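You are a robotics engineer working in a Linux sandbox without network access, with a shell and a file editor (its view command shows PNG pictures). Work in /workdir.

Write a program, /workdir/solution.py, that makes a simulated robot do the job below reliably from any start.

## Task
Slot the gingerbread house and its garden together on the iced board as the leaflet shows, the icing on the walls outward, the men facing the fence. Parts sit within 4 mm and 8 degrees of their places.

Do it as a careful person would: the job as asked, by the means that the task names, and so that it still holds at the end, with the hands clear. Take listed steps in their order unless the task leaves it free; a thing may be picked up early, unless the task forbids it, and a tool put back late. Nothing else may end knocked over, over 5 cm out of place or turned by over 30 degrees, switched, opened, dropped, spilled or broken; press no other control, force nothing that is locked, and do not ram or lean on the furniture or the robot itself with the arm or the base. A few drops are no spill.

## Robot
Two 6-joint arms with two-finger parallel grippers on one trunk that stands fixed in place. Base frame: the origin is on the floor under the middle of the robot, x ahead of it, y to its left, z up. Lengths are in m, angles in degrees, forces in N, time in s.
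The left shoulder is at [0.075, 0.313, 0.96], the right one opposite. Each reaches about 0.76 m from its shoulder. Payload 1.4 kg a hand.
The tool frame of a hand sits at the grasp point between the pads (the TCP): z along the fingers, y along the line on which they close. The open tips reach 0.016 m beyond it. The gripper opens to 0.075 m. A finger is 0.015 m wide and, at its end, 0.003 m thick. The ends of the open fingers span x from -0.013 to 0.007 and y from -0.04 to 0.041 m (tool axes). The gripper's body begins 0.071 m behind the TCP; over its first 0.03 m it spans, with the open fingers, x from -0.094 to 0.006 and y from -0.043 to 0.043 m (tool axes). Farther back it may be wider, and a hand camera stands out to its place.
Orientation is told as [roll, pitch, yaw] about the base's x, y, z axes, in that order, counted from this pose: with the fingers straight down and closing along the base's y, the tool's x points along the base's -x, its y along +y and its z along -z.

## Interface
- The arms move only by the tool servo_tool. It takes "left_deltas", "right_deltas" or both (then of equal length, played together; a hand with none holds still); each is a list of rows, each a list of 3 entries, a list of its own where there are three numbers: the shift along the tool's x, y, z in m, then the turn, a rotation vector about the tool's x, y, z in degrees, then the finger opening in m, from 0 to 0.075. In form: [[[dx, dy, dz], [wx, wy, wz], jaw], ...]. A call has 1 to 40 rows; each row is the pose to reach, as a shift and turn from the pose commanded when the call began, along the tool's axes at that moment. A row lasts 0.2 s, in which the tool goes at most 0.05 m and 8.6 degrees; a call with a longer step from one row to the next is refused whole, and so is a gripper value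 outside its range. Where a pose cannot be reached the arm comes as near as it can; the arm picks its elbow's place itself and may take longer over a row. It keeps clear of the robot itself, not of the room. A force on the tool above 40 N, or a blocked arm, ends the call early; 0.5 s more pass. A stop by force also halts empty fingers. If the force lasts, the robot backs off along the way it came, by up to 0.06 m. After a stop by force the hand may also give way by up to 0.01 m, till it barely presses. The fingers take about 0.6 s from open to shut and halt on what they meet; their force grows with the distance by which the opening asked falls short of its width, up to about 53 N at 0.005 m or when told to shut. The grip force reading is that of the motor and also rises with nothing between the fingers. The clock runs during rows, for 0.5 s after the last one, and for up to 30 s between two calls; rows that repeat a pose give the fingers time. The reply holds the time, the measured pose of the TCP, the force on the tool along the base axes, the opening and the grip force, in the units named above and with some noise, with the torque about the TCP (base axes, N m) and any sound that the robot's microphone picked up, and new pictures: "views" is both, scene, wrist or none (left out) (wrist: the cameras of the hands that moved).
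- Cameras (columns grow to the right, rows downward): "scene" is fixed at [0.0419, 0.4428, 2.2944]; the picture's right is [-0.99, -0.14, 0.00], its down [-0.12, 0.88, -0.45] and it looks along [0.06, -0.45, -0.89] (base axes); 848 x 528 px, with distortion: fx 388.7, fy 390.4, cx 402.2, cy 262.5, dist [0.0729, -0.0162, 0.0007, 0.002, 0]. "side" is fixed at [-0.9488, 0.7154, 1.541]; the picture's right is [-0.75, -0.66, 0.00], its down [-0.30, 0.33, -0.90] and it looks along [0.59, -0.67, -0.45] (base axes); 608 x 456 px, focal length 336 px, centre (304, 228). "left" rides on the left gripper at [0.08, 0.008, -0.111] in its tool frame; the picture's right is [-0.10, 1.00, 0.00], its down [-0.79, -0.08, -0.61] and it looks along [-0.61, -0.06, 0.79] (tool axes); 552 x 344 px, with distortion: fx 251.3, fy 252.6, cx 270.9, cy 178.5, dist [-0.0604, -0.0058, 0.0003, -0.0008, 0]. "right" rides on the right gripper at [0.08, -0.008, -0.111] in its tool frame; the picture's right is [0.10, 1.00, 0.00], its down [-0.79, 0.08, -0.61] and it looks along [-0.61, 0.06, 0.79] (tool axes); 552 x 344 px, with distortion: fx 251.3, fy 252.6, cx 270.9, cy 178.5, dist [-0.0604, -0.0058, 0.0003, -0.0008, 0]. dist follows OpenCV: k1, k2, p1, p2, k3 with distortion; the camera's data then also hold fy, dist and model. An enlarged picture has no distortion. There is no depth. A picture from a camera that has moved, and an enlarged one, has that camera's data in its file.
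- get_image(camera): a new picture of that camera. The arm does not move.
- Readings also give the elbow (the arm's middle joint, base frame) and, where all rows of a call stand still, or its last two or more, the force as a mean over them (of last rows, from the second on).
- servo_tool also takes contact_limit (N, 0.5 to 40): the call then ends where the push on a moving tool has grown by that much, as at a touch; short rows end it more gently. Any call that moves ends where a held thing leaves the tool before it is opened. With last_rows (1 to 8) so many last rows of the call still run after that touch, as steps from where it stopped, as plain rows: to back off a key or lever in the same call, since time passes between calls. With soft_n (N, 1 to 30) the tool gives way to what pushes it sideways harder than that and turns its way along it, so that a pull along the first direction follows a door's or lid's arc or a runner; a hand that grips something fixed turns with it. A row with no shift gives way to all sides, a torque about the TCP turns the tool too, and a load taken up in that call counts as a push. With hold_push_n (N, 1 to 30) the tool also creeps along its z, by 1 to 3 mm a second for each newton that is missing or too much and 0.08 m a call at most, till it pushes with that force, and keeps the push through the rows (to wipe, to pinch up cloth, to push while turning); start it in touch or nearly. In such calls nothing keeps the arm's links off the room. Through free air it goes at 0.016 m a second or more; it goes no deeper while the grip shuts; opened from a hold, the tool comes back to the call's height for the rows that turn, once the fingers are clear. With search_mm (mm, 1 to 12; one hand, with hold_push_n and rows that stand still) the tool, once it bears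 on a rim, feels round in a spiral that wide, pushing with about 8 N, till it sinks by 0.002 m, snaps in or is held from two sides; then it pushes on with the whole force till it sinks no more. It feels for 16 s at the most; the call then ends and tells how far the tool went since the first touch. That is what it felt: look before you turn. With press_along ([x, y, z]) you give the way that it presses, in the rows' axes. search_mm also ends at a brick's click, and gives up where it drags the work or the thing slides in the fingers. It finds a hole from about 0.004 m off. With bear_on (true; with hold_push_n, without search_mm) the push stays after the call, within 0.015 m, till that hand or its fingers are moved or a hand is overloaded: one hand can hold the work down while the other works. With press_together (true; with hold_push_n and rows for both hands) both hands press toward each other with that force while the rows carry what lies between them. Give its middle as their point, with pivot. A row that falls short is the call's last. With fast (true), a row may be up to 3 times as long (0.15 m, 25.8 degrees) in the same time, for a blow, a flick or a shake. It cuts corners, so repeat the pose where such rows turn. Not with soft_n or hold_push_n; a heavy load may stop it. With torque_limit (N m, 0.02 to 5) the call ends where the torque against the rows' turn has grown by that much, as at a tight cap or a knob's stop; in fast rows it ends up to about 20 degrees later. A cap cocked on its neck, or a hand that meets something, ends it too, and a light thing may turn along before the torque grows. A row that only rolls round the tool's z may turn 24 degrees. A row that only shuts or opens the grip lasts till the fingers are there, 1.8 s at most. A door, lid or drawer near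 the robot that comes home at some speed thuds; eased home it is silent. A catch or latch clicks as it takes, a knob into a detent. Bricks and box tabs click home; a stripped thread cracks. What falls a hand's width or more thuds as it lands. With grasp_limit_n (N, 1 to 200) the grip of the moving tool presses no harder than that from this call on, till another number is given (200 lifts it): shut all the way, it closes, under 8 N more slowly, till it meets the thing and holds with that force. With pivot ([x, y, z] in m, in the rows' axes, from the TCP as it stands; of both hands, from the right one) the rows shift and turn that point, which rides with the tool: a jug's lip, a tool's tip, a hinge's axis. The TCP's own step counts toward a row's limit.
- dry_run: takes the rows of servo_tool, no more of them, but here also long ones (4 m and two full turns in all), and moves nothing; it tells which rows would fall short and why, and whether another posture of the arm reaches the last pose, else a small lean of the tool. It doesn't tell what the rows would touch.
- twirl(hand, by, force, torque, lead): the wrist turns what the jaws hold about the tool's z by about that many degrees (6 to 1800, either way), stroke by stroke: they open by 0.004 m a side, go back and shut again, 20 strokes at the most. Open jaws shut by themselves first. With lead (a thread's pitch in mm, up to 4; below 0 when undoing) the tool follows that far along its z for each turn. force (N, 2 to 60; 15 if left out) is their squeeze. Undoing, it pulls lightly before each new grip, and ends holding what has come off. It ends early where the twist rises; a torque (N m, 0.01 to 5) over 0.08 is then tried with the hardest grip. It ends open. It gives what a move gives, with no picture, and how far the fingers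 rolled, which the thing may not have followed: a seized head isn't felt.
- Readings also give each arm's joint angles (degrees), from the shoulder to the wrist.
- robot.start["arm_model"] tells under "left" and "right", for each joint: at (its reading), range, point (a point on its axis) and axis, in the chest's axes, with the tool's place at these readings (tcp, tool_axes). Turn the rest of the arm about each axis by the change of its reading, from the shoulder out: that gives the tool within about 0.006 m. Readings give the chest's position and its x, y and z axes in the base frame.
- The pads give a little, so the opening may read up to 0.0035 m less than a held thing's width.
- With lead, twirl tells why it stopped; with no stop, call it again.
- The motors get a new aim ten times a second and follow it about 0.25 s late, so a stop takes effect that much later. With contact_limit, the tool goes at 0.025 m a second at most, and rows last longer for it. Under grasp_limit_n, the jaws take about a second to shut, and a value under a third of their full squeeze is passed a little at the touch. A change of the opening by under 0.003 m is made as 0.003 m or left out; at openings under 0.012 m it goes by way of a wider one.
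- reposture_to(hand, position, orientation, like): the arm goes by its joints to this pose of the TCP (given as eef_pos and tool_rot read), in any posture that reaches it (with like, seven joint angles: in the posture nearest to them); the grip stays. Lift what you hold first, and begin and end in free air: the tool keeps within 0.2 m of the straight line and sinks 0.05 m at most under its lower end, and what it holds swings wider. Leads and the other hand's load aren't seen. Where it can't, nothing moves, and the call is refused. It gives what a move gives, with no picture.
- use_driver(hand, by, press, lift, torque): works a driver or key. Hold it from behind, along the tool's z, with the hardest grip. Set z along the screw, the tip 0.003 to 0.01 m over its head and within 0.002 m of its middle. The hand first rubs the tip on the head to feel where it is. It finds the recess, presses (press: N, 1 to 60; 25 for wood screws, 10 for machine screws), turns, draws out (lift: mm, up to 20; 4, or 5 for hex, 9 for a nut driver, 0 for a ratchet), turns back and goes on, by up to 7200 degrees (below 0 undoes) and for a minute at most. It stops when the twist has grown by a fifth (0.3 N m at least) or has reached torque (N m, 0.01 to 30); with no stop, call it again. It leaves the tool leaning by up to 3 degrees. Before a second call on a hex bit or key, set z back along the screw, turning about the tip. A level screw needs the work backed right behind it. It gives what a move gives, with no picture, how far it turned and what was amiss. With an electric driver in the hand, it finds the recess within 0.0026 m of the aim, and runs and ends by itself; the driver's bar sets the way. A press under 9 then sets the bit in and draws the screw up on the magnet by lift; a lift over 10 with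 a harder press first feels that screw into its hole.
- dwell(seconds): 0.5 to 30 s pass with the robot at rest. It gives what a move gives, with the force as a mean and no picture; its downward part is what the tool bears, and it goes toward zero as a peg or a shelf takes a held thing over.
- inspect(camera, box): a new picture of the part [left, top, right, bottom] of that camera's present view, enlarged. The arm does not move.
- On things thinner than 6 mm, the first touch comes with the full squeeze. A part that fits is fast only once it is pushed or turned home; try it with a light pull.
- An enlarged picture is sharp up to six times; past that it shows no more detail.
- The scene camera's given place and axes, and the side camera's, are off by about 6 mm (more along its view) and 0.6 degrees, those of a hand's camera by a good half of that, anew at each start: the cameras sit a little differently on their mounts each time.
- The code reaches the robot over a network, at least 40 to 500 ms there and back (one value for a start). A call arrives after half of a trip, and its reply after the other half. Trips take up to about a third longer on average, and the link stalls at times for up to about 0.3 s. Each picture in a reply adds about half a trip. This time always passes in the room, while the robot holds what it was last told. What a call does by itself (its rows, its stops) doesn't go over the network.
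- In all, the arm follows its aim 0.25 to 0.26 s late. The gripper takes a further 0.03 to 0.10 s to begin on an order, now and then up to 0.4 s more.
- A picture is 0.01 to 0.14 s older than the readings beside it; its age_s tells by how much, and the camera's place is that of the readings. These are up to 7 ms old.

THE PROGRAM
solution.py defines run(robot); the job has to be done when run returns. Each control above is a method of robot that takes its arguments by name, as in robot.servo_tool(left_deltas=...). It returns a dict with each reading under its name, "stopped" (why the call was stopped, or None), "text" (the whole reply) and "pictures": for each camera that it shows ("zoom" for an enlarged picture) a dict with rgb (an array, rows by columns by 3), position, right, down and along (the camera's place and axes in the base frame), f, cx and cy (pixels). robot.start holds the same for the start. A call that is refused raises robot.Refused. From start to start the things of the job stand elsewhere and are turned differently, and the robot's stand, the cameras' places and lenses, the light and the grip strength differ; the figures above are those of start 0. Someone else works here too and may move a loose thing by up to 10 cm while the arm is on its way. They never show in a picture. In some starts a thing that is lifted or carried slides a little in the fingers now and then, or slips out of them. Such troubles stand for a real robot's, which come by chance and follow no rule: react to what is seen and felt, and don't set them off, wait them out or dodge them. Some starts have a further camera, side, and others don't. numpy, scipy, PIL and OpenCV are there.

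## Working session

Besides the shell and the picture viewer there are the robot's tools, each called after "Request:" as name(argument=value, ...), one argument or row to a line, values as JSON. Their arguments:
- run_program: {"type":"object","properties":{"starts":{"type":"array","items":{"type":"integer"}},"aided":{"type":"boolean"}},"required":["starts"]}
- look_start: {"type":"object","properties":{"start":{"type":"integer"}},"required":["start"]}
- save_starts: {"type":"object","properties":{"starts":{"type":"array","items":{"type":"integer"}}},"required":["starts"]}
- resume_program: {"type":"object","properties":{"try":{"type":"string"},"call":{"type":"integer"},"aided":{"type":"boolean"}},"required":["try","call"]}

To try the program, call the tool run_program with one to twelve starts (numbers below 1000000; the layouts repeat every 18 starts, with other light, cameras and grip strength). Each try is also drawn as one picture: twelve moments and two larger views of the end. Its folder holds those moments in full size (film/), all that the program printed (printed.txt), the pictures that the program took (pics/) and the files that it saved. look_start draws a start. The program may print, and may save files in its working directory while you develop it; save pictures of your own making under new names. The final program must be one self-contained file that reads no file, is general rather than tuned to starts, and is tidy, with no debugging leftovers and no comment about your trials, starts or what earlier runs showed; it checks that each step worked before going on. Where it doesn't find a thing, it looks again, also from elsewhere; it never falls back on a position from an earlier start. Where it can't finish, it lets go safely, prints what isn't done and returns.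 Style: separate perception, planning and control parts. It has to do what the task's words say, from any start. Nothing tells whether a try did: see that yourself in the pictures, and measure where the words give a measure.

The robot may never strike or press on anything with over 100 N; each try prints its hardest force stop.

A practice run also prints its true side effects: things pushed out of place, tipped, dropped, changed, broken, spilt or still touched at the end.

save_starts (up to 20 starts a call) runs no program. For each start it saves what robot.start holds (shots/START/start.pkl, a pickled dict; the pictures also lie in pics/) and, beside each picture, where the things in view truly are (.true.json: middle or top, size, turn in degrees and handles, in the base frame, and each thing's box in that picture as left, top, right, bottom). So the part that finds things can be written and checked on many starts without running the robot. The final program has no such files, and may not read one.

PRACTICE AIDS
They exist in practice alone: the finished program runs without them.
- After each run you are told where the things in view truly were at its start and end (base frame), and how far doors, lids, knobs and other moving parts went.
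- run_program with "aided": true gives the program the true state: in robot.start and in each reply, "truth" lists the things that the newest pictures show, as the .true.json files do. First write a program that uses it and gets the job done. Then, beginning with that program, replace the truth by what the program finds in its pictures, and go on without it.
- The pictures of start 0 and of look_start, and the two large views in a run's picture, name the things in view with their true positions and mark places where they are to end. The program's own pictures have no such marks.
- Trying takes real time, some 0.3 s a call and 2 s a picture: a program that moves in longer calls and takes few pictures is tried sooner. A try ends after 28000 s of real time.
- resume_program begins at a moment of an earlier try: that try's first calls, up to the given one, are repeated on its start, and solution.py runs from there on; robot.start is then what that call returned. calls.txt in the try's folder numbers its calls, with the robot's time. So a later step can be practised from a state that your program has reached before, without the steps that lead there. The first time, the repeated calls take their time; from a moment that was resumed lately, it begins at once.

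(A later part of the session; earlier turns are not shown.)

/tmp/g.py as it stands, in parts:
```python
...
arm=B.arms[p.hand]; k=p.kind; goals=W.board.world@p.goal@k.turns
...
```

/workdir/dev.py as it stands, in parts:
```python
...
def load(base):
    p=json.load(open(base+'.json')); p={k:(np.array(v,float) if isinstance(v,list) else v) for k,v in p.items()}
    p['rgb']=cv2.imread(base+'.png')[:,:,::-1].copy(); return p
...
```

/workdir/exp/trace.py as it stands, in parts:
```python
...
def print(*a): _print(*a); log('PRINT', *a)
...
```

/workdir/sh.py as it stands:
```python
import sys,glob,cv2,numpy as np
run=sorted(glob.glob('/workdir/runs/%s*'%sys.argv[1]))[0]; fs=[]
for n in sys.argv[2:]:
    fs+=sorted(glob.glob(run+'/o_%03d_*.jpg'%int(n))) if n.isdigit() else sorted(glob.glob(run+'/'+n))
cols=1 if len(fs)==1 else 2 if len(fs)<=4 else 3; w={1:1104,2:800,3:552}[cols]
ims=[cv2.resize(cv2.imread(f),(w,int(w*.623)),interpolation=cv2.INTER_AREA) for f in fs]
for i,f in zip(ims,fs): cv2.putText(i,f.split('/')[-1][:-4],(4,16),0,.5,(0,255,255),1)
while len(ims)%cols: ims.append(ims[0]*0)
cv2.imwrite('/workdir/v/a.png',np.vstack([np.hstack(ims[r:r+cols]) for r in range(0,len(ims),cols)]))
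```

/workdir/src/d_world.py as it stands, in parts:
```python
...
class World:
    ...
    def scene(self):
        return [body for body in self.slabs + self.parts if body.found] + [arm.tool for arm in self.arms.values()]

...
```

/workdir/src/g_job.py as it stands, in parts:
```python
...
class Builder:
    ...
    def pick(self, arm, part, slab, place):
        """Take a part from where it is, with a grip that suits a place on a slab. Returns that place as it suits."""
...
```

View /workdir/v/a.png

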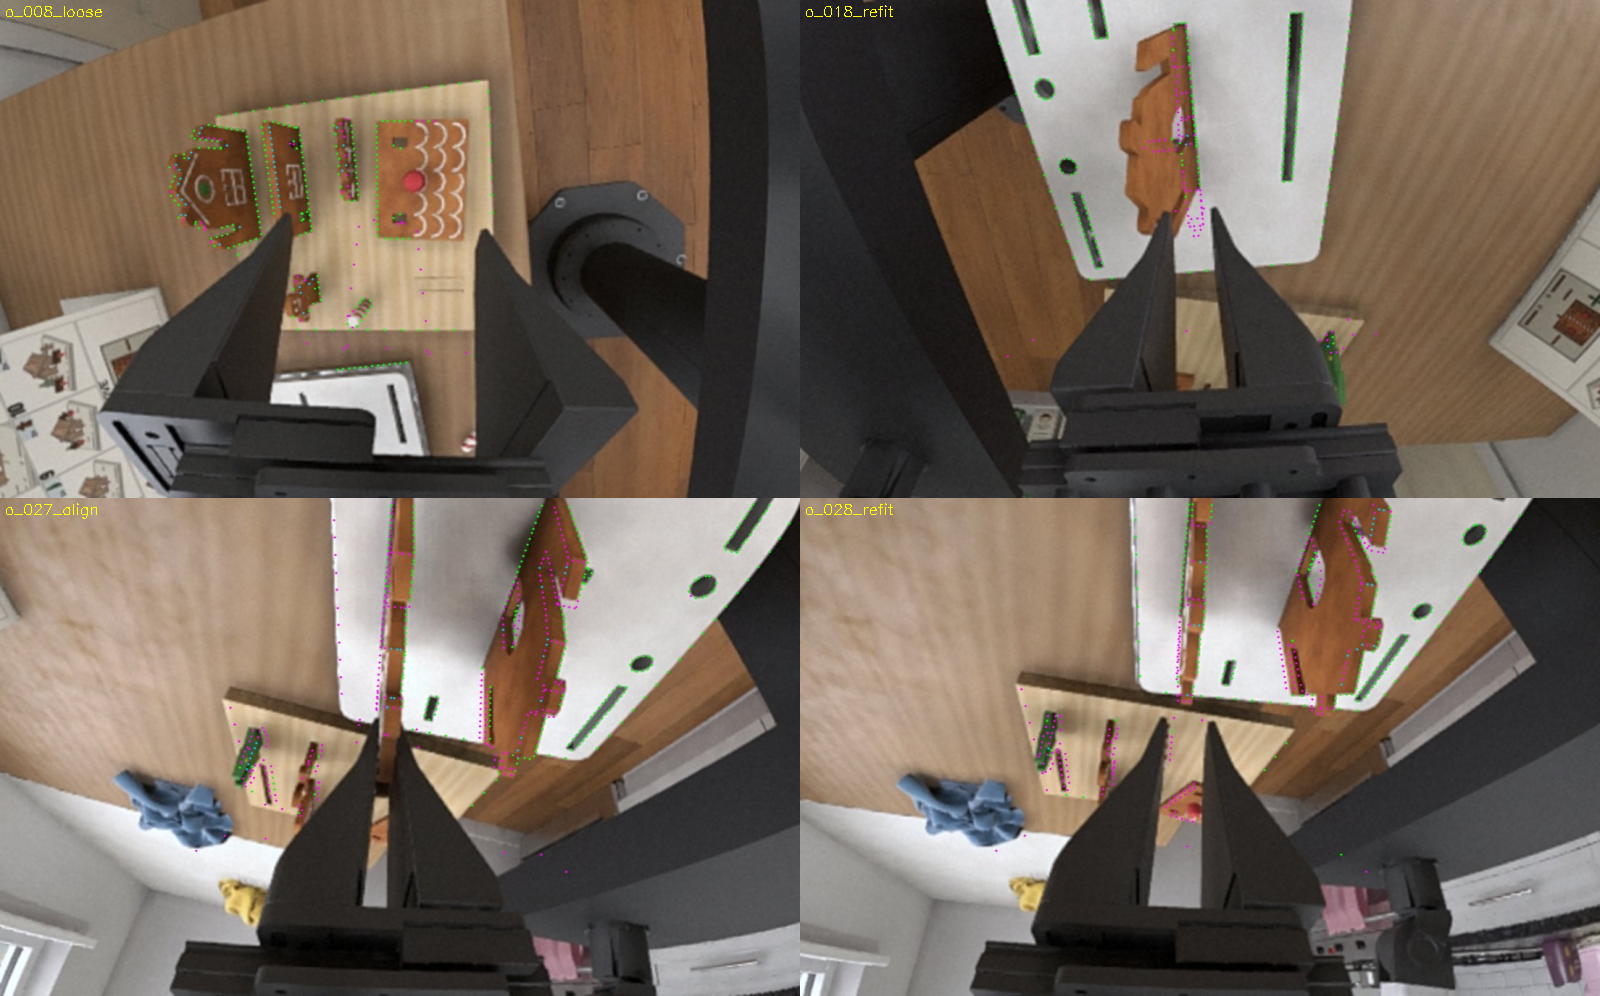

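```bash
cd /workdir && python sh.py 020_start8 19 23 26 24
```

```text
(no output)
```

View /workdir/v/a.png

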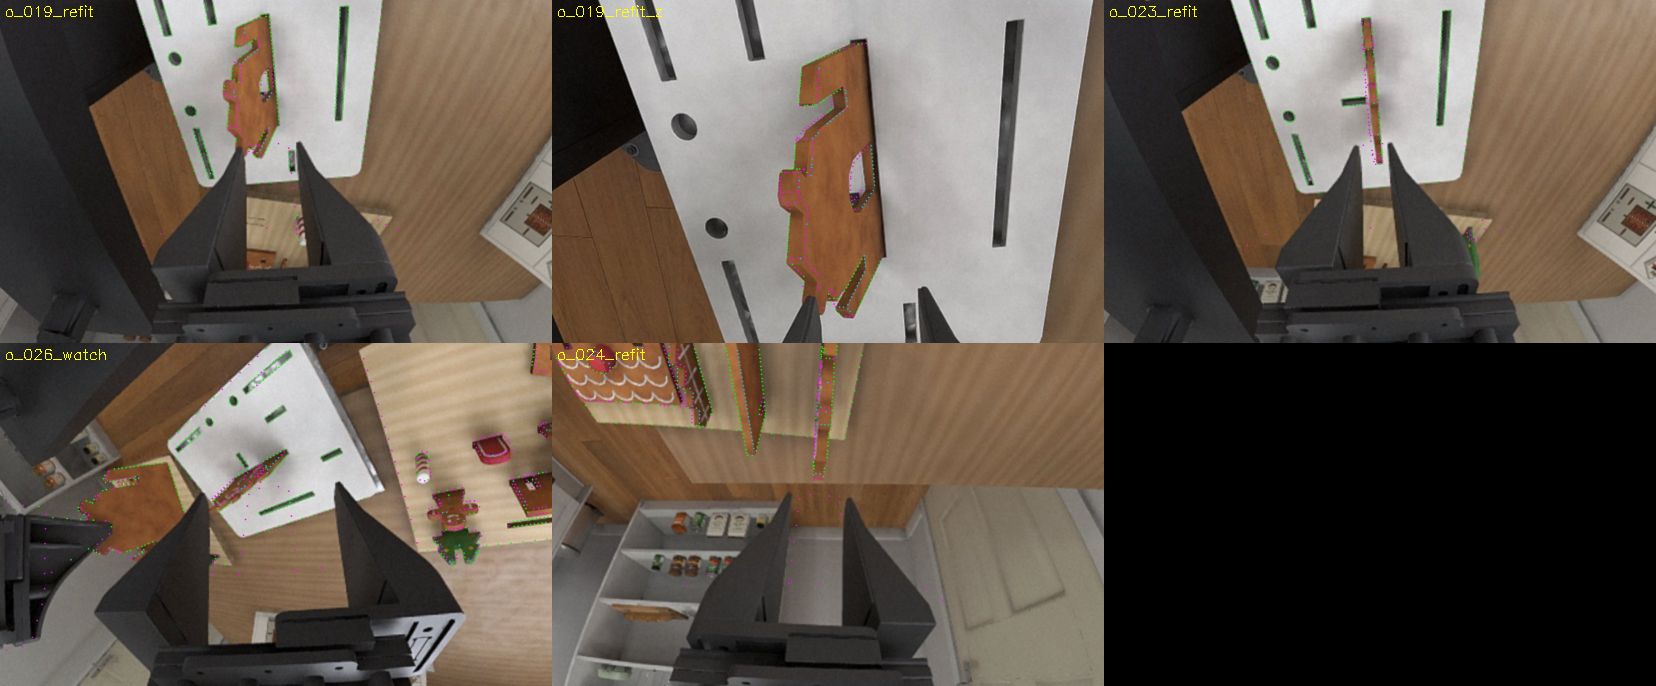

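```bash
cd /workdir && cut -c1-150 runs/020_start6/log.txt | grep -v -e choose_view -e 'set_jaw' | awk '$1<235 || $1>345' | grep -v '  line' | head -70; echo ...; cut -c1-150 runs/020_start6/log.txt | grep -v -e choose_view | awk '$1>=345 && $1<420'
```

```text
    0  find left board True 0.24,0.95,0.15,0.50 0.493 -0.074 12.5 [-0.1  0.4  0.4  0.4  0.2  0. ] #1 (1.1s)
    0  find right board True 0.48,0.20,0.87,0.71 0.547 -0.089 12.3 [-0.3 -0.5 -0.6 -0.1 -2.7  0.2] #2 
   10  track left board True 0.42,0.98 0.507 -0.059 14.7 res [-0.4 -0.3 -0.4 -0.1 0.3 -0.0] 
   14  find left left rack True 0.81,0.27,0.19,0.22 0.614 0.306 -86.5 [-3.2  1.9 -0.8  0.6  0.9 -1. ] #3 (0.9s)
   14  find_loose left left roof True 0.56,0.40,0.15,0.25,0.24,0.44,0.21,0.14 0.412 0.379 7.6 z0.731 #4 (2.0s)
   25  track right board True 0.18,0.97 0.480 -0.093 11.4 res [-0.5 1.6 -0.1 0.3 0.4 -0.3] 
   28  find right right rack True 0.85,0.21,0.22,0.10 0.582 -0.426 -91.9 [-1.9 -0.1  1.2  1.7 -1.2 -4. ] #5 (0.9s)
   28  find_loose right right roof False 0.29,0.07,0.06,0.11,0.11,0.03,0.07,0.25 0.000 0.000 0.0 z0.000 #6 (1.9s)
   35  track right right rack True 0.86 0.580 -0.428 -92.0 res [-0.6 1.0 -0.2 0.0 0.2 0.1] 
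   35  find_loose right right roof True 0.71,0.55,0.11,0.12,0.69,0.30,0.56,0.71 0.347 -0.478 147.4 z0.755 #7 (2.0s)
   35  find_loose right ridge stick True 0.62,0.77,0.64,0.47 0.351 -0.181 100.5 z0.748 #8 (0.8s)
   35  > slide right rack
   35    from 0.580 -0.428 -92.0 to [ 500. -428.]
   35   choose_handle right rack right [  -5. -115.   24.] lean 0 n 7 
   42   track right right rack True 0.88 0.577 -0.430 -92.3 res [1.6 0.7 1.4 -0.0 -0.1 0.1] 
   64   track right right rack True 0.84 0.504 -0.433 -94.1 res [0.1 -0.1 1.3 -0.2 0.0 -0.0] 
   64  slide right rack 0.504 -0.433 -94.1 
   64  > slide left rack
   64    from 0.612 0.262 -91.2 to [500.  261.7]
   64   > carry left roof left rack
   64   PRINT left roof: no grip reaches it
   64   > carry left roof left rack
   64   PRINT left roof: no grip reaches it
   64   choose_handle left rack left [   5. -115.   24.] lean 0 n 9 
   74   track left left rack True 0.78 0.608 0.266 -91.0 res [-0.1 0.5 -0.5 -0.2 0.1 -0.0] 
   99   track left left rack True 0.21,0.79 0.504 0.267 -89.3 res [-0.1 -0.1 -0.1 -0.3 0.1 0.0] 
   99  slide left rack 0.504 0.267 -89.3 (2.3s)
   99  > slide board
   99    from 0.474 -0.093 10.6 to [350.  -76.4]
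   99   > carry ridge stick right rack
   99   PRINT ridge stick: no grip reaches it
   99   > carry ridge stick right rack
   99   PRINT ridge stick: no grip reaches it
   99   choose_handle board left [40.  40.   6.8] lean -45 n 21 
  107   track left board True 0.96 0.474 -0.093 10.6 res [0.5 -0.5 1.6 -0.2 0.3 0.2] 
  150   track left board True 0.98 0.352 -0.076 -75.9 res [1.2 0.0 1.5 -0.0 0.9 0.1] 
  150  slide board 0.352 -0.076 -75.9 (2.3s)
  150  > carry door gable board
  150   choose_grip left door gable score 13.0 lean -15 open 31 
  155   track left left rack True 0.58,0.87 0.511 0.277 -90.5 res [-0.5 -0.1 -2.0 -0.3 0.0 0.1] 
  155   refit left door gable 0.85 [0.0 -0.1 -0.0 -0.0 0.0 0.0] #9 
  165   > insert left door gable board
  173     track right board True 0.97 0.351 -0.072 -75.7 res [1.3 -0.2 -0.2 0.4 0.3 -0.0] 
  173     track left board True 0.93 0.352 -0.071 -75.8 res [0.9 -2.0 0.4 -0.2 0.1 0.1] 
  173    align left right door gable board True 0.84 hold [1.3 0.2 -0.9 0.5 -0.4 0.6] err [-76.1 -48.9 73.6 -3.3 3.8 75.0] #10 #11 
  180     track left board True 0.97 0.352 -0.071 -75.8 res [-0.1 -0.7 1.5 -0.2 0.5 0.4] 
  180    align left door gable board True 0.84 hold [1.3 0.3 -0.9 0.5 -0.4 0.5] err [-0.2 1.1 26.4 7.6 0.7 -0.7] #12  
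  183    > work_home 
  192    work_home  True 
  196   track left board True 0.97 0.352 -0.071 -75.8 res [-0.2 -0.7 1.3 -0.2 0.7 0.2] 
  196   refit left door gable 0.80 [-0.0 -0.1 0.1 0.0 0.2 -0.5] #13 
  196  carry door gable board done (1.3s)
  196  > carry window gable board
  196   choose_grip right window gable score 14.2 lean 0 open 31 
  205   track right right rack True 0.86 0.507 -0.429 -93.0 res [0.9 -0.4 0.6 -0.0 0.2 0.7] 
  205   refit right window gable 0.66 [0.1 -0.2 0.1 -0.1 0.1 -0.1] #14 
  217   > insert right window gable board
  227     track left board True 0.86 0.353 -0.070 -75.6 res [-1.0 -1.6 -0.0 -0.1 0.4 0.0] 
  227     track right board True 0.91 0.353 -0.070 -75.5 res [0.6 0.1 -0.3 0.4 -0.4 0.0] 
  227    align right left window gable board True 0.77 hold [-0.9 -0.2 -0.7 -0.5 0.1 -0.8] err [-66.6 97.5 120.2 -22.7 -17.1 -100.3] #15 #16 
  348   track left left rack True 0.83 0.509 0.281 -90.2 res [1.2 -0.3 -0.7 -0.3 -0.3 0.1] 
  348   refit left door 0.57 [0.1 -0.0 0.0 -0.0 0.1 0.0] #27 
  359   > insert left door board
  368     track right board True 0.72,0.72,0.72 0.353 -0.068 -75.3 res [-0.6 1.8 0.3 0.3 -0.2 -0.1] 
  368     track left board True 0.63,0.63,0.65 0.353 -0.068 -75.2 res [1.5 -0.4 1.1 -0.1 0.6 -0.0] 
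  368    align left right door board True 0.52 hold [1.3 -0.0 0.3 0.0 -0.5 0.0] err [-1.3 1.6 24.3 7.7 0.3 -0.3] #28 #29 (0.9s)
  370    > work_home 
  379    work_home  False 
  379  PRINT door: it does not go in
  380  > carry door board
...
  348   track left left rack True 0.83 0.509 0.281 -90.2 res [1.2 -0.3 -0.7 -0.3 -0.3 0.1] 
  348   refit left door 0.57 [0.1 -0.0 0.0 -0.0 0.1 0.0] #27 
  356   set_jaw  5.3 
  359   > insert left door board
  368     track right board True 0.72,0.72,0.72 0.353 -0.068 -75.3 res [-0.6 1.8 0.3 0.3 -0.2 -0.1] 
  368     track left board True 0.63,0.63,0.65 0.353 -0.068 -75.2 res [1.5 -0.4 1.1 -0.1 0.6 -0.0] 
  368    align left right door board True 0.52 hold [1.3 -0.0 0.3 0.0 -0.5 0.0] err [-1.3 1.6 24.3 7.7 0.3 -0.3] #28 #29 (0.9s)
  370    line  [0.5 1.5 19.0 8.0 -0.2 0.0] 
  370    > work_home 
  373     line  [-2.1 0.2 12.8 10.5 0.7 -0.6] 
  376     line  [0.4 1.0 12.6 10.4 0.2 -0.2] 
  379     line  [0.5 -0.9 12.8 9.8 0.2 -0.5] 
  379    work_home  False 
  379  PRINT door: it does not go in
  380  line  [-0.9 1.4 27.1 7.8 0.1 0.2] 
  380  > carry door board
  380   > insert left door board
  387     track right board True 0.74,0.74,0.75 0.353 -0.068 -75.2 res [-0.4 2.0 0.2 0.3 -0.2 -0.1] 
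  387     track left board True 0.70,0.63,0.69 0.353 -0.068 -75.2 res [0.9 -0.6 0.7 0.1 0.8 0.1] 
  387    align left right door board True 0.55 hold [0.2 0.0 0.5 0.0 -0.7 0.0] err [1.5 0.7 27.8 7.5 0.2 -0.2] #30 #31 (0.9s)
  390    line  [0.2 1.8 16.5 7.7 -0.1 -0.1] 
  390    > work_home 
  392     line  [-2.1 0.9 12.3 10.5 0.7 -0.7] 
  395     line  [-0.1 1.4 12.8 10.3 0.3 -0.5] 
  398     line  [-0.9 0.7 12.4 10.1 0.5 -0.5] 
  398    work_home  False 
  398  PRINT door: it does not go in
  400  line  [0.1 1.3 26.4 8.0 -0.0 0.2] 
  400  > carry door left rack
  400   > insert left door left rack
  416     track right board True 0.73,0.73,0.72 0.353 -0.068 -75.2 res [-0.3 1.2 0.2 0.4 0.0 -0.2] 
  416     track left board True 0.74,0.75,0.74 0.353 -0.068 -75.2 res [0.2 -0.6 0.0 -0.1 0.4 -0.1] 
  416    align left right door board True 0.53 hold [-2.1 0.2 -0.4 0.2 -1.0 0.1] err [208.7 -83.7 118.6 13.1 -12.4 89.7] #32 #33 (0.9s)
```

```bash
cd /workdir && cut -c1-150 runs/020_start4/log.txt | grep -v -e choose_view | awk '$1<290' | grep -v 'track.*True 0.[89]'; python - <<'EOF'
import json,glob
for n in (8,14,4):
    d=json.load(open(glob.glob('/workdir/shots/%d/pics/*scene.true.json'%n)[0]))
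    d=d if isinstance(d,list) else d.get('things',d)
    print(n,[(t['name'][:9],t.get('size')) for t in d][:16:2])
EOF
```

```text
    0  find left board True 0.97,0.12,0.14,0.19 0.428 0.057 178.1 [ 0.  -0.3 -0.3 -0.6 -0.  -0. ] #1 (1.1s)
    0  find right board True 0.93,0.94,0.60,0.93 0.431 0.042 179.7 [-0.2 -1.1 -0.7  0.2  1.6 -0. ] #2 (0.6s)
   10  track left board True 0.13,0.88 0.431 0.055 179.7 res [-0.4 0.3 -0.3 0.2 0.1 -0.0] 
   14  find left left rack True 0.88,0.88,0.30,0.86 0.521 0.371 -90.4 [ 0.5  0.3 -0.2 -1.2 -0.3  1.5] #3 (0.9s)
   14  find_loose left left roof False 0.04,0.00,0.10,0.00,0.02,0.02,0.24,0.05 0.000 0.000 0.0 z0.000 #4 (2.0s)
   22  track left left rack True 0.76 0.521 0.370 -90.2 res [0.2 0.7 0.1 0.0 -0.0 -0.1] 
   22  find_loose left left roof True 0.57,0.40,0.31,0.18,0.63,0.39,0.50,0.33 0.323 0.441 31.0 z0.749 #5 (2.1s)
   35  find right right rack True 0.84,0.87,0.85,0.14 0.490 -0.320 -91.0 [ 1.3  0.7 -1.  -2.6  0.9  0.6] #6 (0.8s)
   35  find_loose right right roof True 0.69,0.49,0.18,0.20,0.10,0.00,0.67,0.46 0.285 -0.338 34.5 z0.755 #7 (2.0s)
   35  find_loose right ridge stick True 0.24,0.50,0.67,0.38 0.335 -0.204 74.9 z0.763 #8 (0.9s)
   35  > slide board
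   35    from 0.436 0.067 -179.1 to [350.   25.8]
   35   > carry ridge stick right rack
   35    choose_grip right ridge stick score 13.3 lean 0 open 28 
   42    refit right ridge stick 0.90 [0.9 0.1 -3.4 -1.4 -3.9 -0.0] #9 
   50    set_jaw  11.0 
   53    > insert right ridge stick right rack
   61      track left board True 0.73,0.98 0.437 0.064 -179.5 res [0.5 0.6 -0.1 -0.3 0.0 0.1] 
   61     align right left ridge stick board True 0.75 hold [0.4 0.1 1.7 -0.0 0.4 0.0] err [88.0 198.7 106.4 0.1 -9.6 1.3] #10 #11 
   68     align right ridge stick right rack True 0.65 hold [0.5 0.1 1.8 -0.0 0.4 -0.0] err [-1.0 -0.4 28.5 0.1 0.1 0.1] #12  
   70     line  [-1.7 -0.2 10.3 -0.1 0.2 -0.2] 
   70     > work_home 
   72      line  [-1.8 -0.3 0.7 -0.1 0.3 -0.1] 
   72     work_home  True 
   74    set_jaw  20.9 
   76    refit right ridge stick 0.81 [-0.4 -0.6 -0.2 -0.0 -0.2 -0.1] #13 
   76   carry ridge stick right rack done (1.2s)
   76   choose_handle board right [40.  40.   8.1] lean -15 n 21 
   89   set_jaw  64.1 
  127   set_jaw  69.3 
  129  slide board 0.350 0.025 -77.9 (1.7s)
  129  > carry door gable board
  129   choose_grip left door gable score 14.7 lean 0 open 31 
  139   refit left door gable 0.88 [-0.0 -0.1 -0.0 -0.0 0.0 -0.1] #14 
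  150   set_jaw  5.2 
  152   > insert left door gable board
  162    align left right door gable board True 0.63 hold [-0.5 0.5 0.9 -0.0 0.3 0.2] err [-81.4 -24.5 79.1 6.4 -7.4 77.7] #15 #16 
  170    align left door gable board True 0.74 hold [-0.5 0.3 0.9 0.7 0.3 0.8] err [-1.8 -0.2 28.8 7.0 0.3 -0.4] #17  
  172    line  [-0.2 0.4 17.8 7.6 0.1 0.2] 
  172    > work_home 
  175     line  [0.2 -1.7 10.1 9.9 -0.1 0.0] 
  178     line  [0.7 -3.7 6.1 8.8 -0.1 -0.1] 
  180     line  [1.1 -1.8 -0.7 0.2 -0.3 -0.4] 
  180    work_home  True 
  183   set_jaw  16.2 
  185   refit left door gable 0.59 [-0.1 -0.1 -0.3 -0.3 0.1 0.3] #18 
  185  carry door gable board done (1.3s)
  185  > carry window gable board
  185   choose_grip right window gable score 10.6 lean -25 open 31 
  194   track right right rack True 0.11,0.71,0.75 0.493 -0.329 -90.8 res [-1.3 0.0 -0.5 -0.2 0.9 0.1] 
  194   refit right window gable 0.58 [-0.1 0.0 -0.0 0.0 -0.1 -0.2] #19 
  204   set_jaw  5.5 
  206   > insert right window gable board
  215    align right left window gable board True 0.78 hold [-0.4 -0.4 1.1 -0.7 0.0 -0.3] err [-48.5 168.0 108.2 12.5 9.9 -100.3] #20 #21 
  226    align right window gable board True 0.67 hold [-0.4 -0.5 1.1 -0.8 0.0 -0.4] err [-1.6 -6.2 35.7 -8.2 0.2 -0.0] #22  
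  228    line  [-2.0 -1.5 15.5 -7.5 0.4 -0.1] 
  229    line  [-1.8 -1.2 15.0 -7.5 0.4 -0.1] 
  230    line  [-1.7 -1.4 15.2 -7.6 0.3 -0.1] 
  230    > work_home 
  233     line  [0.0 2.4 11.3 -10.6 -0.2 -0.5] 
  236     line  [-0.0 3.7 11.8 -10.0 0.1 -0.0] 
  240     line  [0.5 5.4 12.5 -9.6 -0.3 -0.4] 
  240    work_home  False 
  240  PRINT window gable: it does not go in
  242  line  [-2.4 -2.8 24.3 -8.0 0.2 -0.1] 
  242  > carry window gable board
  242   > insert right window gable board
  252    align right left window gable board True 0.79 hold [-0.9 -0.5 0.8 -0.7 0.2 -0.4] err [-52.5 166.8 111.1 12.9 10.0 -100.5] #23 #24 
  263     track right board True 0.77 0.354 0.019 -78.4 res [2.2 0.4 0.3 -0.0 0.1 0.1] 
  263    align right window gable board True 0.67 hold [-0.9 -0.5 0.8 -0.8 0.2 -0.4] err [-3.9 -1.9 32.1 -7.6 0.4 -0.1] #25  
  265    line  [-0.4 0.7 16.2 -7.5 0.3 0.0] 
  266    line  [-3.3 -5.1 18.2 -8.1 0.0 -0.1] 
  267    line  [-1.4 -3.8 20.4 -8.2 -0.1 0.1] 
  267    > work_home 
  271     line  [-0.5 2.9 6.1 -10.5 0.1 -0.2] 
  274     line  [-0.3 -0.3 -0.0 -0.2 -0.3 -0.2] 
  274    work_home  True 
  275   set_jaw  16.5 
  278   track right board True 0.79 0.353 0.020 -78.4 res [1.3 0.5 -0.4 -0.3 0.5 0.1] 
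  278   refit right window gable 0.61 [-0.0 -0.4 -0.3 0.2 -0.1 -0.1] #26 
  278  carry window gable board done (2.1s)
  278  > carry left wall board
  278   choose_grip left left wall score 13.7 lean -5 open 31 
  288   refit left left wall 0.92 [-0.0 -0.0 -0.0 -0.0 -0.1 0.0] #27 
8 [('iced cake', [0.29, 0.23, 0.024]), ('window ga', [0.112, 0.007, 0.125]), ('gingerbre', [0.104, 0.007, 0.072]), ('short tre', [0.056, 0.007, 0.068]), ('gingerbre', [0.05, 0.007, 0.078]), ('gingerbre', [0.076, 0.007, 0.046]), ('short pep', [0.012, 0.012, 0.06]), ('gingerbre', [0.086, 0.112, 0.025])]
14 [('iced cake', [0.29, 0.23, 0.024]), ('window ga', [0.112, 0.007, 0.125]), ('gingerbre', [0.104, 0.007, 0.072]), ('short tre', [0.056, 0.007, 0.068]), ('gingerbre', [0.05, 0.007, 0.078]), ('gingerbre', [0.076, 0.007, 0.046]), ('short pep', [0.012, 0.012, 0.06]), ('gingerbre', [0.086, 0.112, 0.025])]
4 [('iced cake', [0.29, 0.23, 0.024]), ('window ga', [0.112, 0.007, 0.125]), ('gingerbre', [0.104, 0.007, 0.072]), ('short tre', [0.056, 0.007, 0.068]), ('gingerbre', [0.05, 0.007, 0.078]), ('gingerbre', [0.076, 0.007, 0.046]), ('short pep', [0.012, 0.012, 0.06]), ('gingerbre', [0.086, 0.112, 0.025])]
```

```bash
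cd /workdir && python sh.py 020_start6 28 29 4 8
```

```text
(no output)
```

View /workdir/v/a.png

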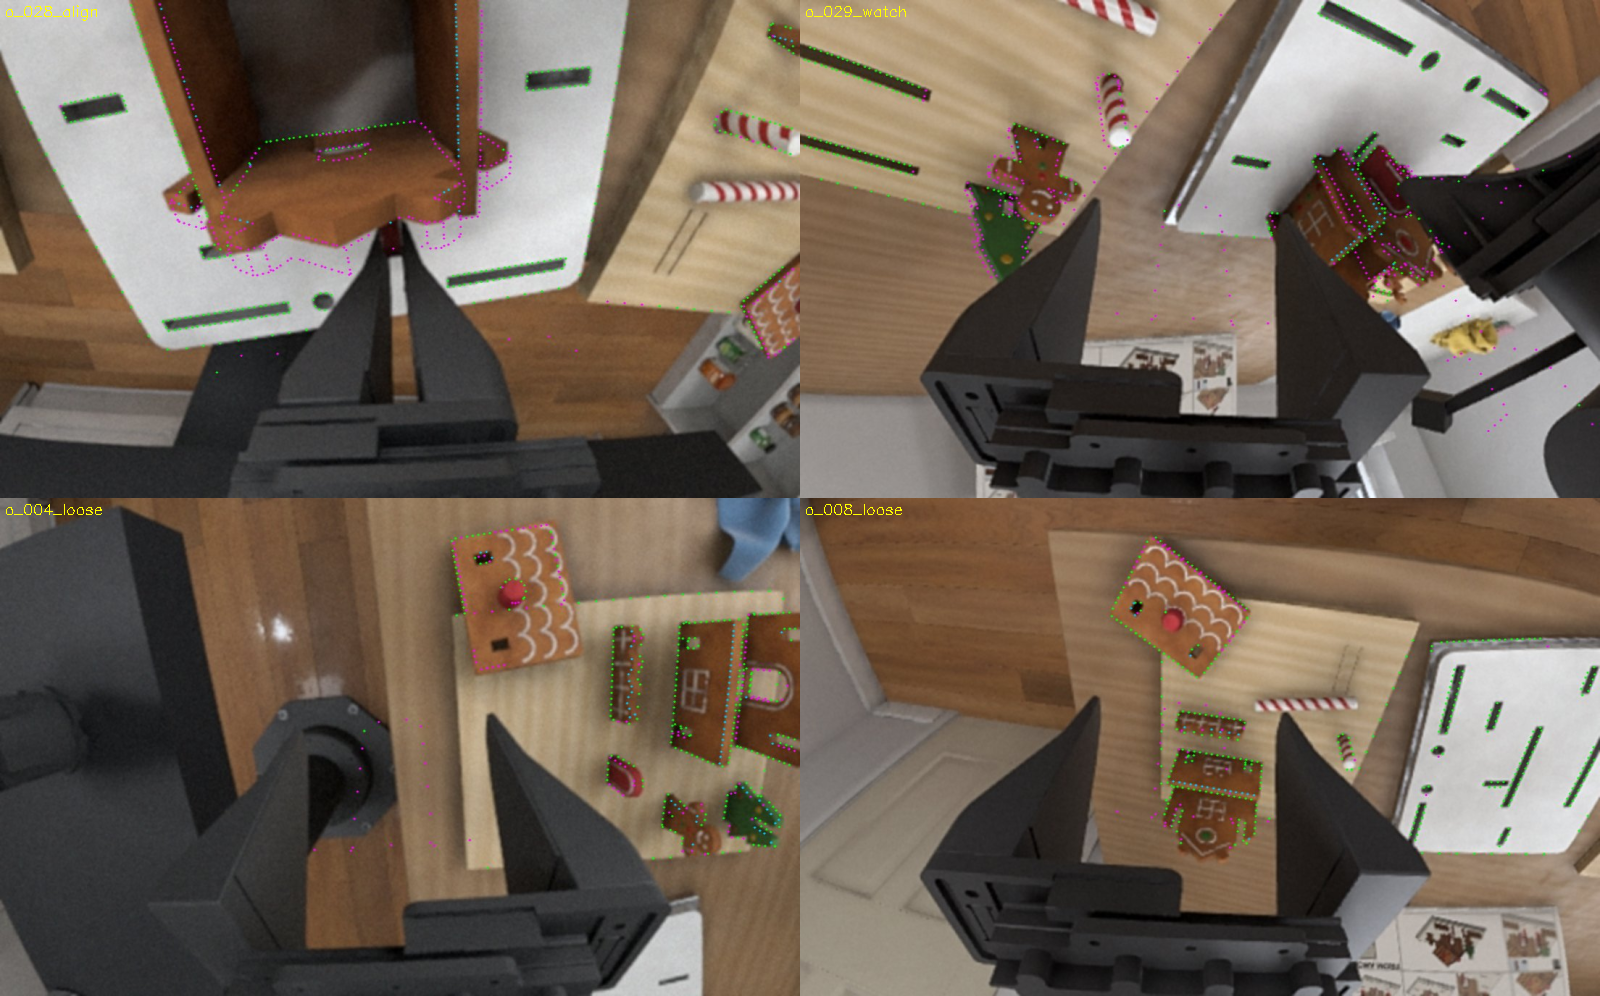

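```bash
cd /workdir && cut -c1-130 runs/020_start6/log.txt | grep -v -e choose_view -e set_jaw -e track| awk '$1>=235 && $1<345'; python sh.py 020_start6 18 20 22 24 26 25
```

```text
  236    align right window gable board True 0.69 hold [-0.9 -0.3 -0.7 -0.8 0.1 -1.0] err [0.1 -1.5 31.2 -7.7 0.7 0.2] #17  
  238    line  [0.4 -1.8 19.0 -7.9 0.1 0.3] 
  238    > work_home 
  241     line  [1.4 2.4 6.8 -10.0 -0.2 -0.1] 
  244     line  [0.4 0.3 0.6 -0.2 -0.1 0.3] 
  244    work_home  True 
  248   refit right window gable 0.66 [0.1 -0.4 0.1 -0.0 -0.2 0.1] #18 
  248  carry window gable board done (1.4s)
  248  > carry left wall board
  248   choose_grip left left wall score 12.8 lean -10 open 31 
  256   refit left left wall 0.80 [-0.0 -0.1 -0.0 -0.1 -0.0 -0.0] #19 
  266   > insert left left wall board
  274    align left right left wall board True 0.62 hold [-0.4 0.5 1.0 -0.7 -0.0 0.1] err [5.0 0.5 99.1 -1.7 0.1 -1.1] #20 #21 
  276    line  [0.5 -0.1 89.3 -0.1 -0.1 -0.1] 
  276    > work_home 
  278     line  [0.6 -0.9 72.8 -0.2 -0.1 -0.0] 
  280     line  [0.9 -1.4 53.6 -0.2 -0.1 -0.0] 
  282     line  [0.1 -0.0 36.9 0.1 0.0 -0.0] 
  284     line  [-0.1 0.3 20.3 0.2 0.1 -0.0] 
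  286     line  [-0.2 0.5 3.6 0.2 0.1 -0.0] 
  288     line  [-0.1 0.3 -1.2 0.1 0.1 -0.0] 
  288    work_home  True 
  292   refit right left wall 0.85 [-0.5 0.1 -0.2 -0.0 -0.2 0.1] #22 
  292  carry left wall board done (1.2s)
  292  > carry right wall board
  292   choose_grip right right wall score 13.4 lean -5 open 31 
  303   refit right right wall 0.76 [-0.1 0.2 -0.0 0.1 0.0 0.1] #23 
  312   > insert right right wall board
  322    align right left right wall board True 0.80 hold [-0.6 -0.3 0.1 -0.1 0.4 -0.4] err [-1.9 2.5 97.7 -0.9 0.2 1.7] #24 #25 
  323    line  [-0.5 -0.4 87.6 -0.1 0.2 -0.1] 
  324    line  [-0.8 -0.5 88.3 -0.1 0.2 -0.0] 
  325    line  [-1.1 -0.7 89.8 -0.1 0.2 0.1] 
  325    > work_home 
  327     line  [0.1 0.0 72.7 0.0 -0.0 -0.3] 
  329     line  [0.2 -0.2 55.7 -0.0 -0.0 0.2] 
  331     line  [-0.4 -0.1 38.6 0.0 -0.1 -0.2] 
  332     line  [0.2 -0.1 21.5 -0.0 0.0 0.1] 
  334     line  [0.2 -0.1 5.5 0.0 -0.1 0.0] 
  336     line  [1.3 0.2 -1.1 0.1 -0.4 -0.0] 
  336    work_home  True 
  340   refit left right wall 0.55 [0.8 -0.1 0.0 0.0 0.3 -0.2] #26 
  340  carry right wall board done (1.4s)
  340  > carry door board
  340   choose_grip left door score 13.5 lean 5 open 31 
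```

View /workdir/v/a.png

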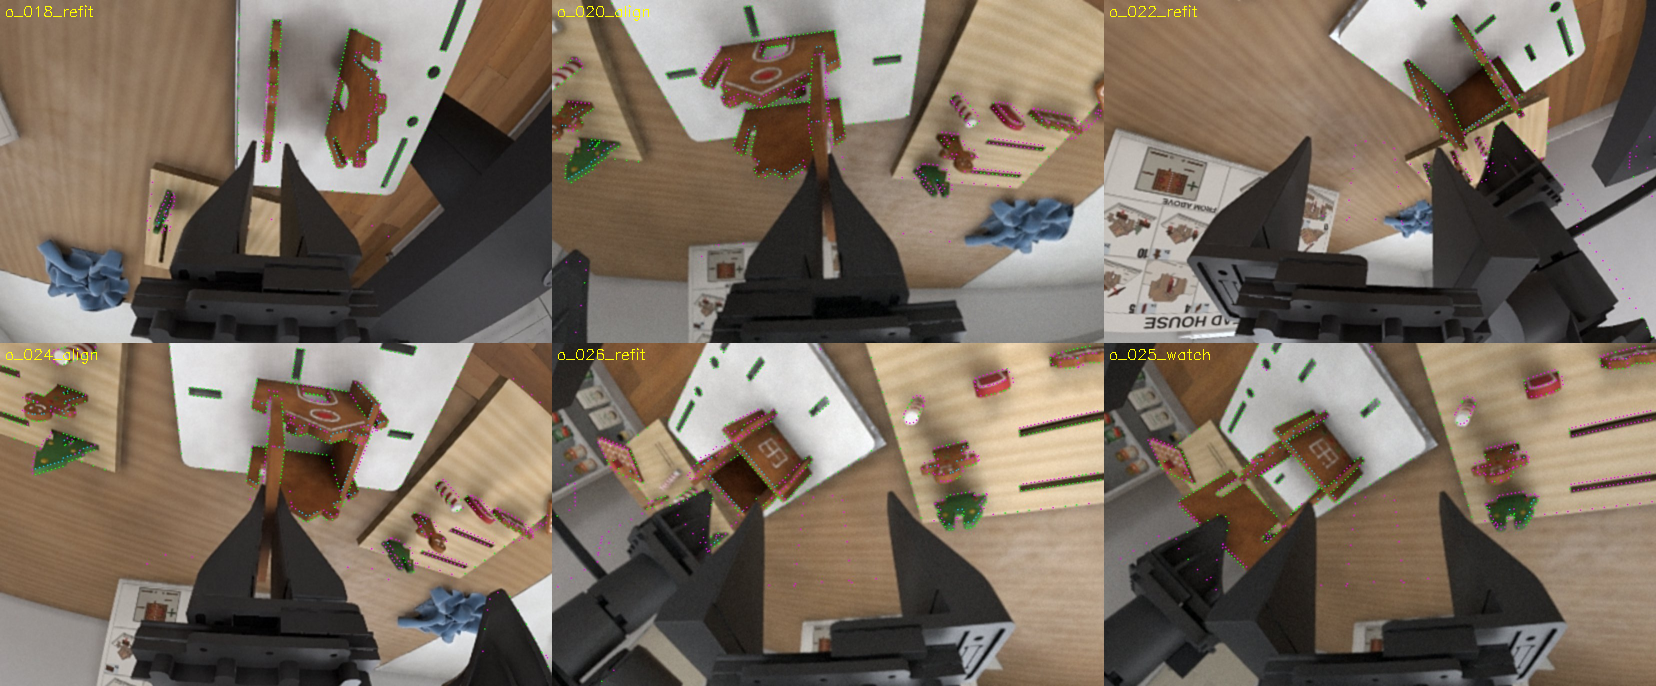

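```bash
cd /workdir
cat /tmp/g.py; cat exp/sim.py; cat lib.py | head -40; ls runs/020_start14/pics | head -5; ls runs/020_start14 | grep -v '^o_'; df -h /workdir | tail -1
```

```text
import sys; sys.path.insert(0,'/workdir/exp')
from sim import *
n=int(sys.argv[1]); name=sys.argv[2]
B=setup(n,0); B.survey(); W=B.world; P=B.planner
if len(sys.argv)>3: W.board.local=pose(*map(float,sys.argv[3:5]),0.764,float(sys.argv[5])*DEG)
for p in W.parts:
    if p.name==name: break
    p.parent,p.local,p.slotted=W.board,p.goal,True
arm=B.arms[p.hand]; k=p.kind; goals=W.board.world@p.goal@k.turns
for gi,goal in enumerate(goals):
  for g in k.grips:
    pick=p.world@g; place=goal@g; lift=UP*P.reach_down(p); rise=goal[:3,2]*k.rise
    m=[arm.margin(arm.solve(T)) for T in (pick,shifted(pick,lift),place,shifted(place,rise))]
    if min(m[2:])>-5 and min(m[:2])>-15:
        print(gi,'spot',g[:3,3]*1e3,'hd %2.0f lean %3.0f'%(g[1,1],np.arcsin(g[2,0])/DEG),'marg',np.array(m),'room %.1f %.1f'%(1e3*P._clear(pick,k.width+.01,lift,[p]),1e3*P._clear(place,k.width+RELEASE,rise,[p])), arm.solve(place)/DEG)
"offline planning harness: perfect perception, exact motion"
import sys,os; sys.path.insert(0,'/workdir'); os.chdir('/workdir')
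from lib import *
import time
np.set_printoptions(precision=1,suppress=True,linewidth=200)
def layout(n):
    T={}
    for f in glob.glob(f'shots/{n}/pics/*.true.json'):
        d=json.load(open(f)); d=d if isinstance(d,list) else d.get('things',d)
        for t in d: T[(t['name'],tuple(t['centre']))]=t
    return lambda nm:[t for (k,_),t in sorted(T.items(),key=lambda kv:-kv[0][1][1]) if k==nm]
V=int(os.environ.get('V',0)); S={}
def note(k,v,f=min): S['cur'][k]=f(S['cur'].get(k,v),v)
def follow(self,path):
    P=S['B'].planner; pts=P.hand_points(self); T=tool_pose(self.side,np.array(path))
    skip=[self.tool,self.load]+([] if S['travel'] else S['B'].world.slabs+[p for p in S['B'].world.parts if p is S.get('part') or self.load is not None])
    r=P.room(apply(T,pts),skip).min()*1e3
    if S['travel']: note('room',r)
    note('marg',joint_margin(np.array(path)-self.offsets).min()); S['rows']+=len(path)+3
    self.motors=path[-1]-self.offsets; self.opening=self.jaw if self.jaw else self.opening; self.reckon(); return np.zeros(6)
Arm.follow=follow
def set_jaw(self,o,s=0): self.jaw=min(o,WIDE_OPEN); self.opening=self.jaw
Arm.set_jaw=set_jaw
def pinch(self,w,s=0): self.jaw=0; self.opening=w
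Arm.pinch=pinch
_line=Arm.line
def line(self,*g,**k):
    r=_line(self,*g,**k); note('miss',np.linalg.norm(gap(g[-1],self.tool.world)[:3])*1e3,max); return r
Arm.line=line
def work_home(self): self.arm.line(self.tool(0)); return True
Seating.work_home=work_home
_move=Builder.move
def move(self,arm,j):
    arm.back_out(); S['travel']=True
    try: _move(self,arm,j)
    finally: S['travel']=False
Builder.move=move
for nm in('locate','align','track','picture'): setattr(Eyes,nm,lambda *a,**k:True)
Eyes.refit=Eyes.fit_loose=lambda *a,**k:1.0
_cg=Planner.choose_grip
def cg(self,arm,part,goals):
    r=_cg(self,arm,part,goals); S['part']=part
    if r: S['cur']['score']=r[0]; S['cur']['lean']=np.arcsin(r[1][2,0])/DEG; S['cur']['open']=r[3]/MM
    return r
Planner.choose_grip=cg
_ch=Planner.choose_handle
def ch(self,slab,st):
    r=_ch(self,slab,st); S['cur'].setdefault('h',[]).append('%s(%.0f,%.0f)t%.0f %d/%d'%(r[0].name[0],*r[1][:2,3]*1e3,np.arcsin(r[1][2,0])/DEG,r[4],len(st))); return r
Planner.choose_handle=ch
_w=Builder.watch
def watch(self,arm,part,later):
    w=_w(self,arm,part,later)
    if w is None: S['cur']['NOWATCH']=1; return w
    eye=w.camera.world[:3,3]; pts=apply(part.world,part.shape.sparse); lens=self.eyes.latest[w]
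    S['cur']['face']=abs(unit(pts.mean(0)-eye)@arm.tool.world[:3,1])*100
    sc=[b for b in self.world.scene() if b is not part and b is not w.tool]
    S['cur']['vis']=(lens.shows(lens.project(pts))&~hidden(eye,pts,sc)).mean()*100
    return w
Builder.watch=watch
_p=Builder.persist
def persist(self,what,step,tries):
    old=S['cur']; S['cur']=c={}; t=time.process_time(); r=_p(self,what,step,1); S['cur']=old
    bad=not r or c.get('room',9)<3 or c.get('marg',9)<2.9 or c.get('miss',0)>2 or 'NOWATCH' in c or c.get('vis',99)<40 or c.get('score',9)<3
    if c and(V or bad or 'h' in c): print('  %-13s'%what,'' if r else 'FAILED',' '.join('%s %s'%(k,v if k=='h' else '%.0f'%v) for k,v in c.items()),'%.0fs'%(time.process_time()-t))
    if not r:
        for p in self.world.parts:
            if p.name==what: p.parent,p.local,p.slotted=self.world.board,p.goal,True; self.arms[p.hand].load=None
    return True
Builder.persist=persist
STICKS={2:(.22,.0,60),3:(.27,-.05,100),5:(.28,-.05,80),7:(.29,-.05,120),8:(.37,0,90),16:(.28,.05,70),17:(.34,-.05,100)}
def setup(n,seed):
    class R: start=pickle.load(open(f'shots/{n}/start.pkl','rb'))
    B=S['B']=Builder(R()); W=B.world; g=layout(n); rnd=np.random.default_rng(seed*100+n); S.update(cur={},travel=False,rows=0)
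    def survey():
        for arm in B.arms.values():
            arm.offsets=rnd.normal(0,2.5*DEG,6)*(seed>0); arm.reckon(); p=B.eyes.latest[arm]=Picture(R.start['pictures'][arm.name],arm.camera); p.block(arm.tool,0.075)
        for slab,nm in zip(W.slabs,('iced cake board','door gable','window gable')):
            t=g(nm)[0]; slab.local=pose(*t['centre'][:2],W.table+slab.height,t['yaw']*DEG)
            for b in W.group(slab): b.found=True
        for p,t in zip(W.parts[5:7],g('gingerbread roof')):
            p.local=pose(*t['centre'][:2],t['centre'][2]-.0115,t['yaw']*DEG,t['tilt']*DEG); p.found=True; p.hang_on(W.support(p.world[:3,3]))
        p=W.parts[7]; p.found=True
        if n in STICKS: p.local=pose(*STICKS[n][:2],W.table+.006,STICKS[n][2]*DEG)
        else: p.parent=W.racks['right']; p.local=p.home if n not in(4,6,12) else placed(-60,-87,6,10)
        W.note_extent()
    B.survey=survey; return B
if __name__=='__main__':
    seed=int(sys.argv[2]) if len(sys.argv)>2 else 0
    for n in (range(18) if sys.argv[1]=='all' else map(int,sys.argv[1].split(','))):
        print('layout',n,flush=True); B=setup(n,seed); B.build()
import glob,json,pickle
for _f in sorted(glob.glob('/workdir/src/[a-y]_*.py')): exec(compile(open(_f).read(),_f,'exec'))
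np.set_printoptions(precision=4,suppress=True,linewidth=170)
def loadpic(base):
    p=json.load(open(base+'.json')); p['rgb']=cv2.imread(base+'.png')[:,:,::-1].copy(); return p
def mk(base):
    d=loadpic(base); return Picture(d,Body('cam',None,Picture.reported_pose(d)))
def draw(pic,contours,k=2):
    im=cv2.resize(np.clip(pic.rgb,0,255).astype('u1'),None,fx=k,fy=k,interpolation=cv2.INTER_CUBIC)
    im[cv2.resize(pic.blocked,None,fx=k,fy=k,interpolation=0)>0,2]=110
    for c in contours:
        if c.picture is not pic or not len(c.points): continue
        for p,m,s,cr in zip(c.pixels(),c.misfit(),c.strength,c.crease):
            col=((0,200,255) if cr else (0,255,0)) if s>0.1 and abs(m)<1.2 else (255,0,255)
            cv2.circle(im,(int((p[0]*k-.5)*16),int((p[1]*k-.5)*16)),16,col,-1,cv2.LINE_AA,4)
    return im
def wr(n,im): cv2.imwrite(n,np.ascontiguousarray(im[:,:,::-1]))
def sheet(ims,cols,size=(552,344),name='/workdir/v/a.png'):
    ims=[cv2.resize(i,size,interpolation=cv2.INTER_AREA) for i in ims]
    while len(ims)%cols: ims.append(ims[0]*0)
    wr(name,np.vstack([np.hstack(ims[r:r+cols]) for r in range(0,len(ims),cols)]))
def edge_table(contours,prism,cap=None):
    "mean outward offset (mm) of found edges per polygon side"
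    acc={}
    for c in contours:
        if not len(c.points): continue
        L=c.points@prism.axes.T; m=c.misfit(); T=c.body.world
        for i,(p,l) in enumerate(zip(c.points,L)):
            if c.strength[i]<0.3 or c.crease[i] or min(abs(l[2]-prism.low),abs(l[2]-prism.high))>1e-6: continue
            rel=l[:2]-prism.starts; sh=np.clip((rel*prism.sides).sum(1)/(prism.sides**2).sum(1),0,1); d=np.linalg.norm(rel-sh[:,None]*prism.sides,axis=1); j=d.argmin()
            if d[j]>1e-5: continue
            n=np.r_[unit(prism.sides[j])[::-1]*[1,-1],0]@prism.axes
            a=c.picture.project(apply(T,np.array([p,p+n*1e-3]))); g=(a[1]-a[0])@c.normals[i]
            if abs(g)>0.6: acc.setdefault(j,[]).append(m[i]/g)
    return {j:(np.median(v),len(v)) for j,v in sorted(acc.items())}
def show_edges(contours,prism,minlen=3):
    for j,(m,n) in edge_table(contours,prism).items():
        if np.linalg.norm(prism.sides[j])*1e3>minlen: print('  (%.1f,%.1f)-(%.1f,%.1f) %+.2f n%d'%(*prism.starts[j]*1e3,*(prism.starts[j]+prism.sides[j])*1e3,m,n),end=';')
    print()
class Rig:
000_left.json
000_left.png
000_right.json
000_right.png
000_scene.json
calls.txt
film
film.png
joints.pkl
log.txt
pics
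printed.txt
solution.py
/dev/vda        252G  1.9G   80G   3% /
```

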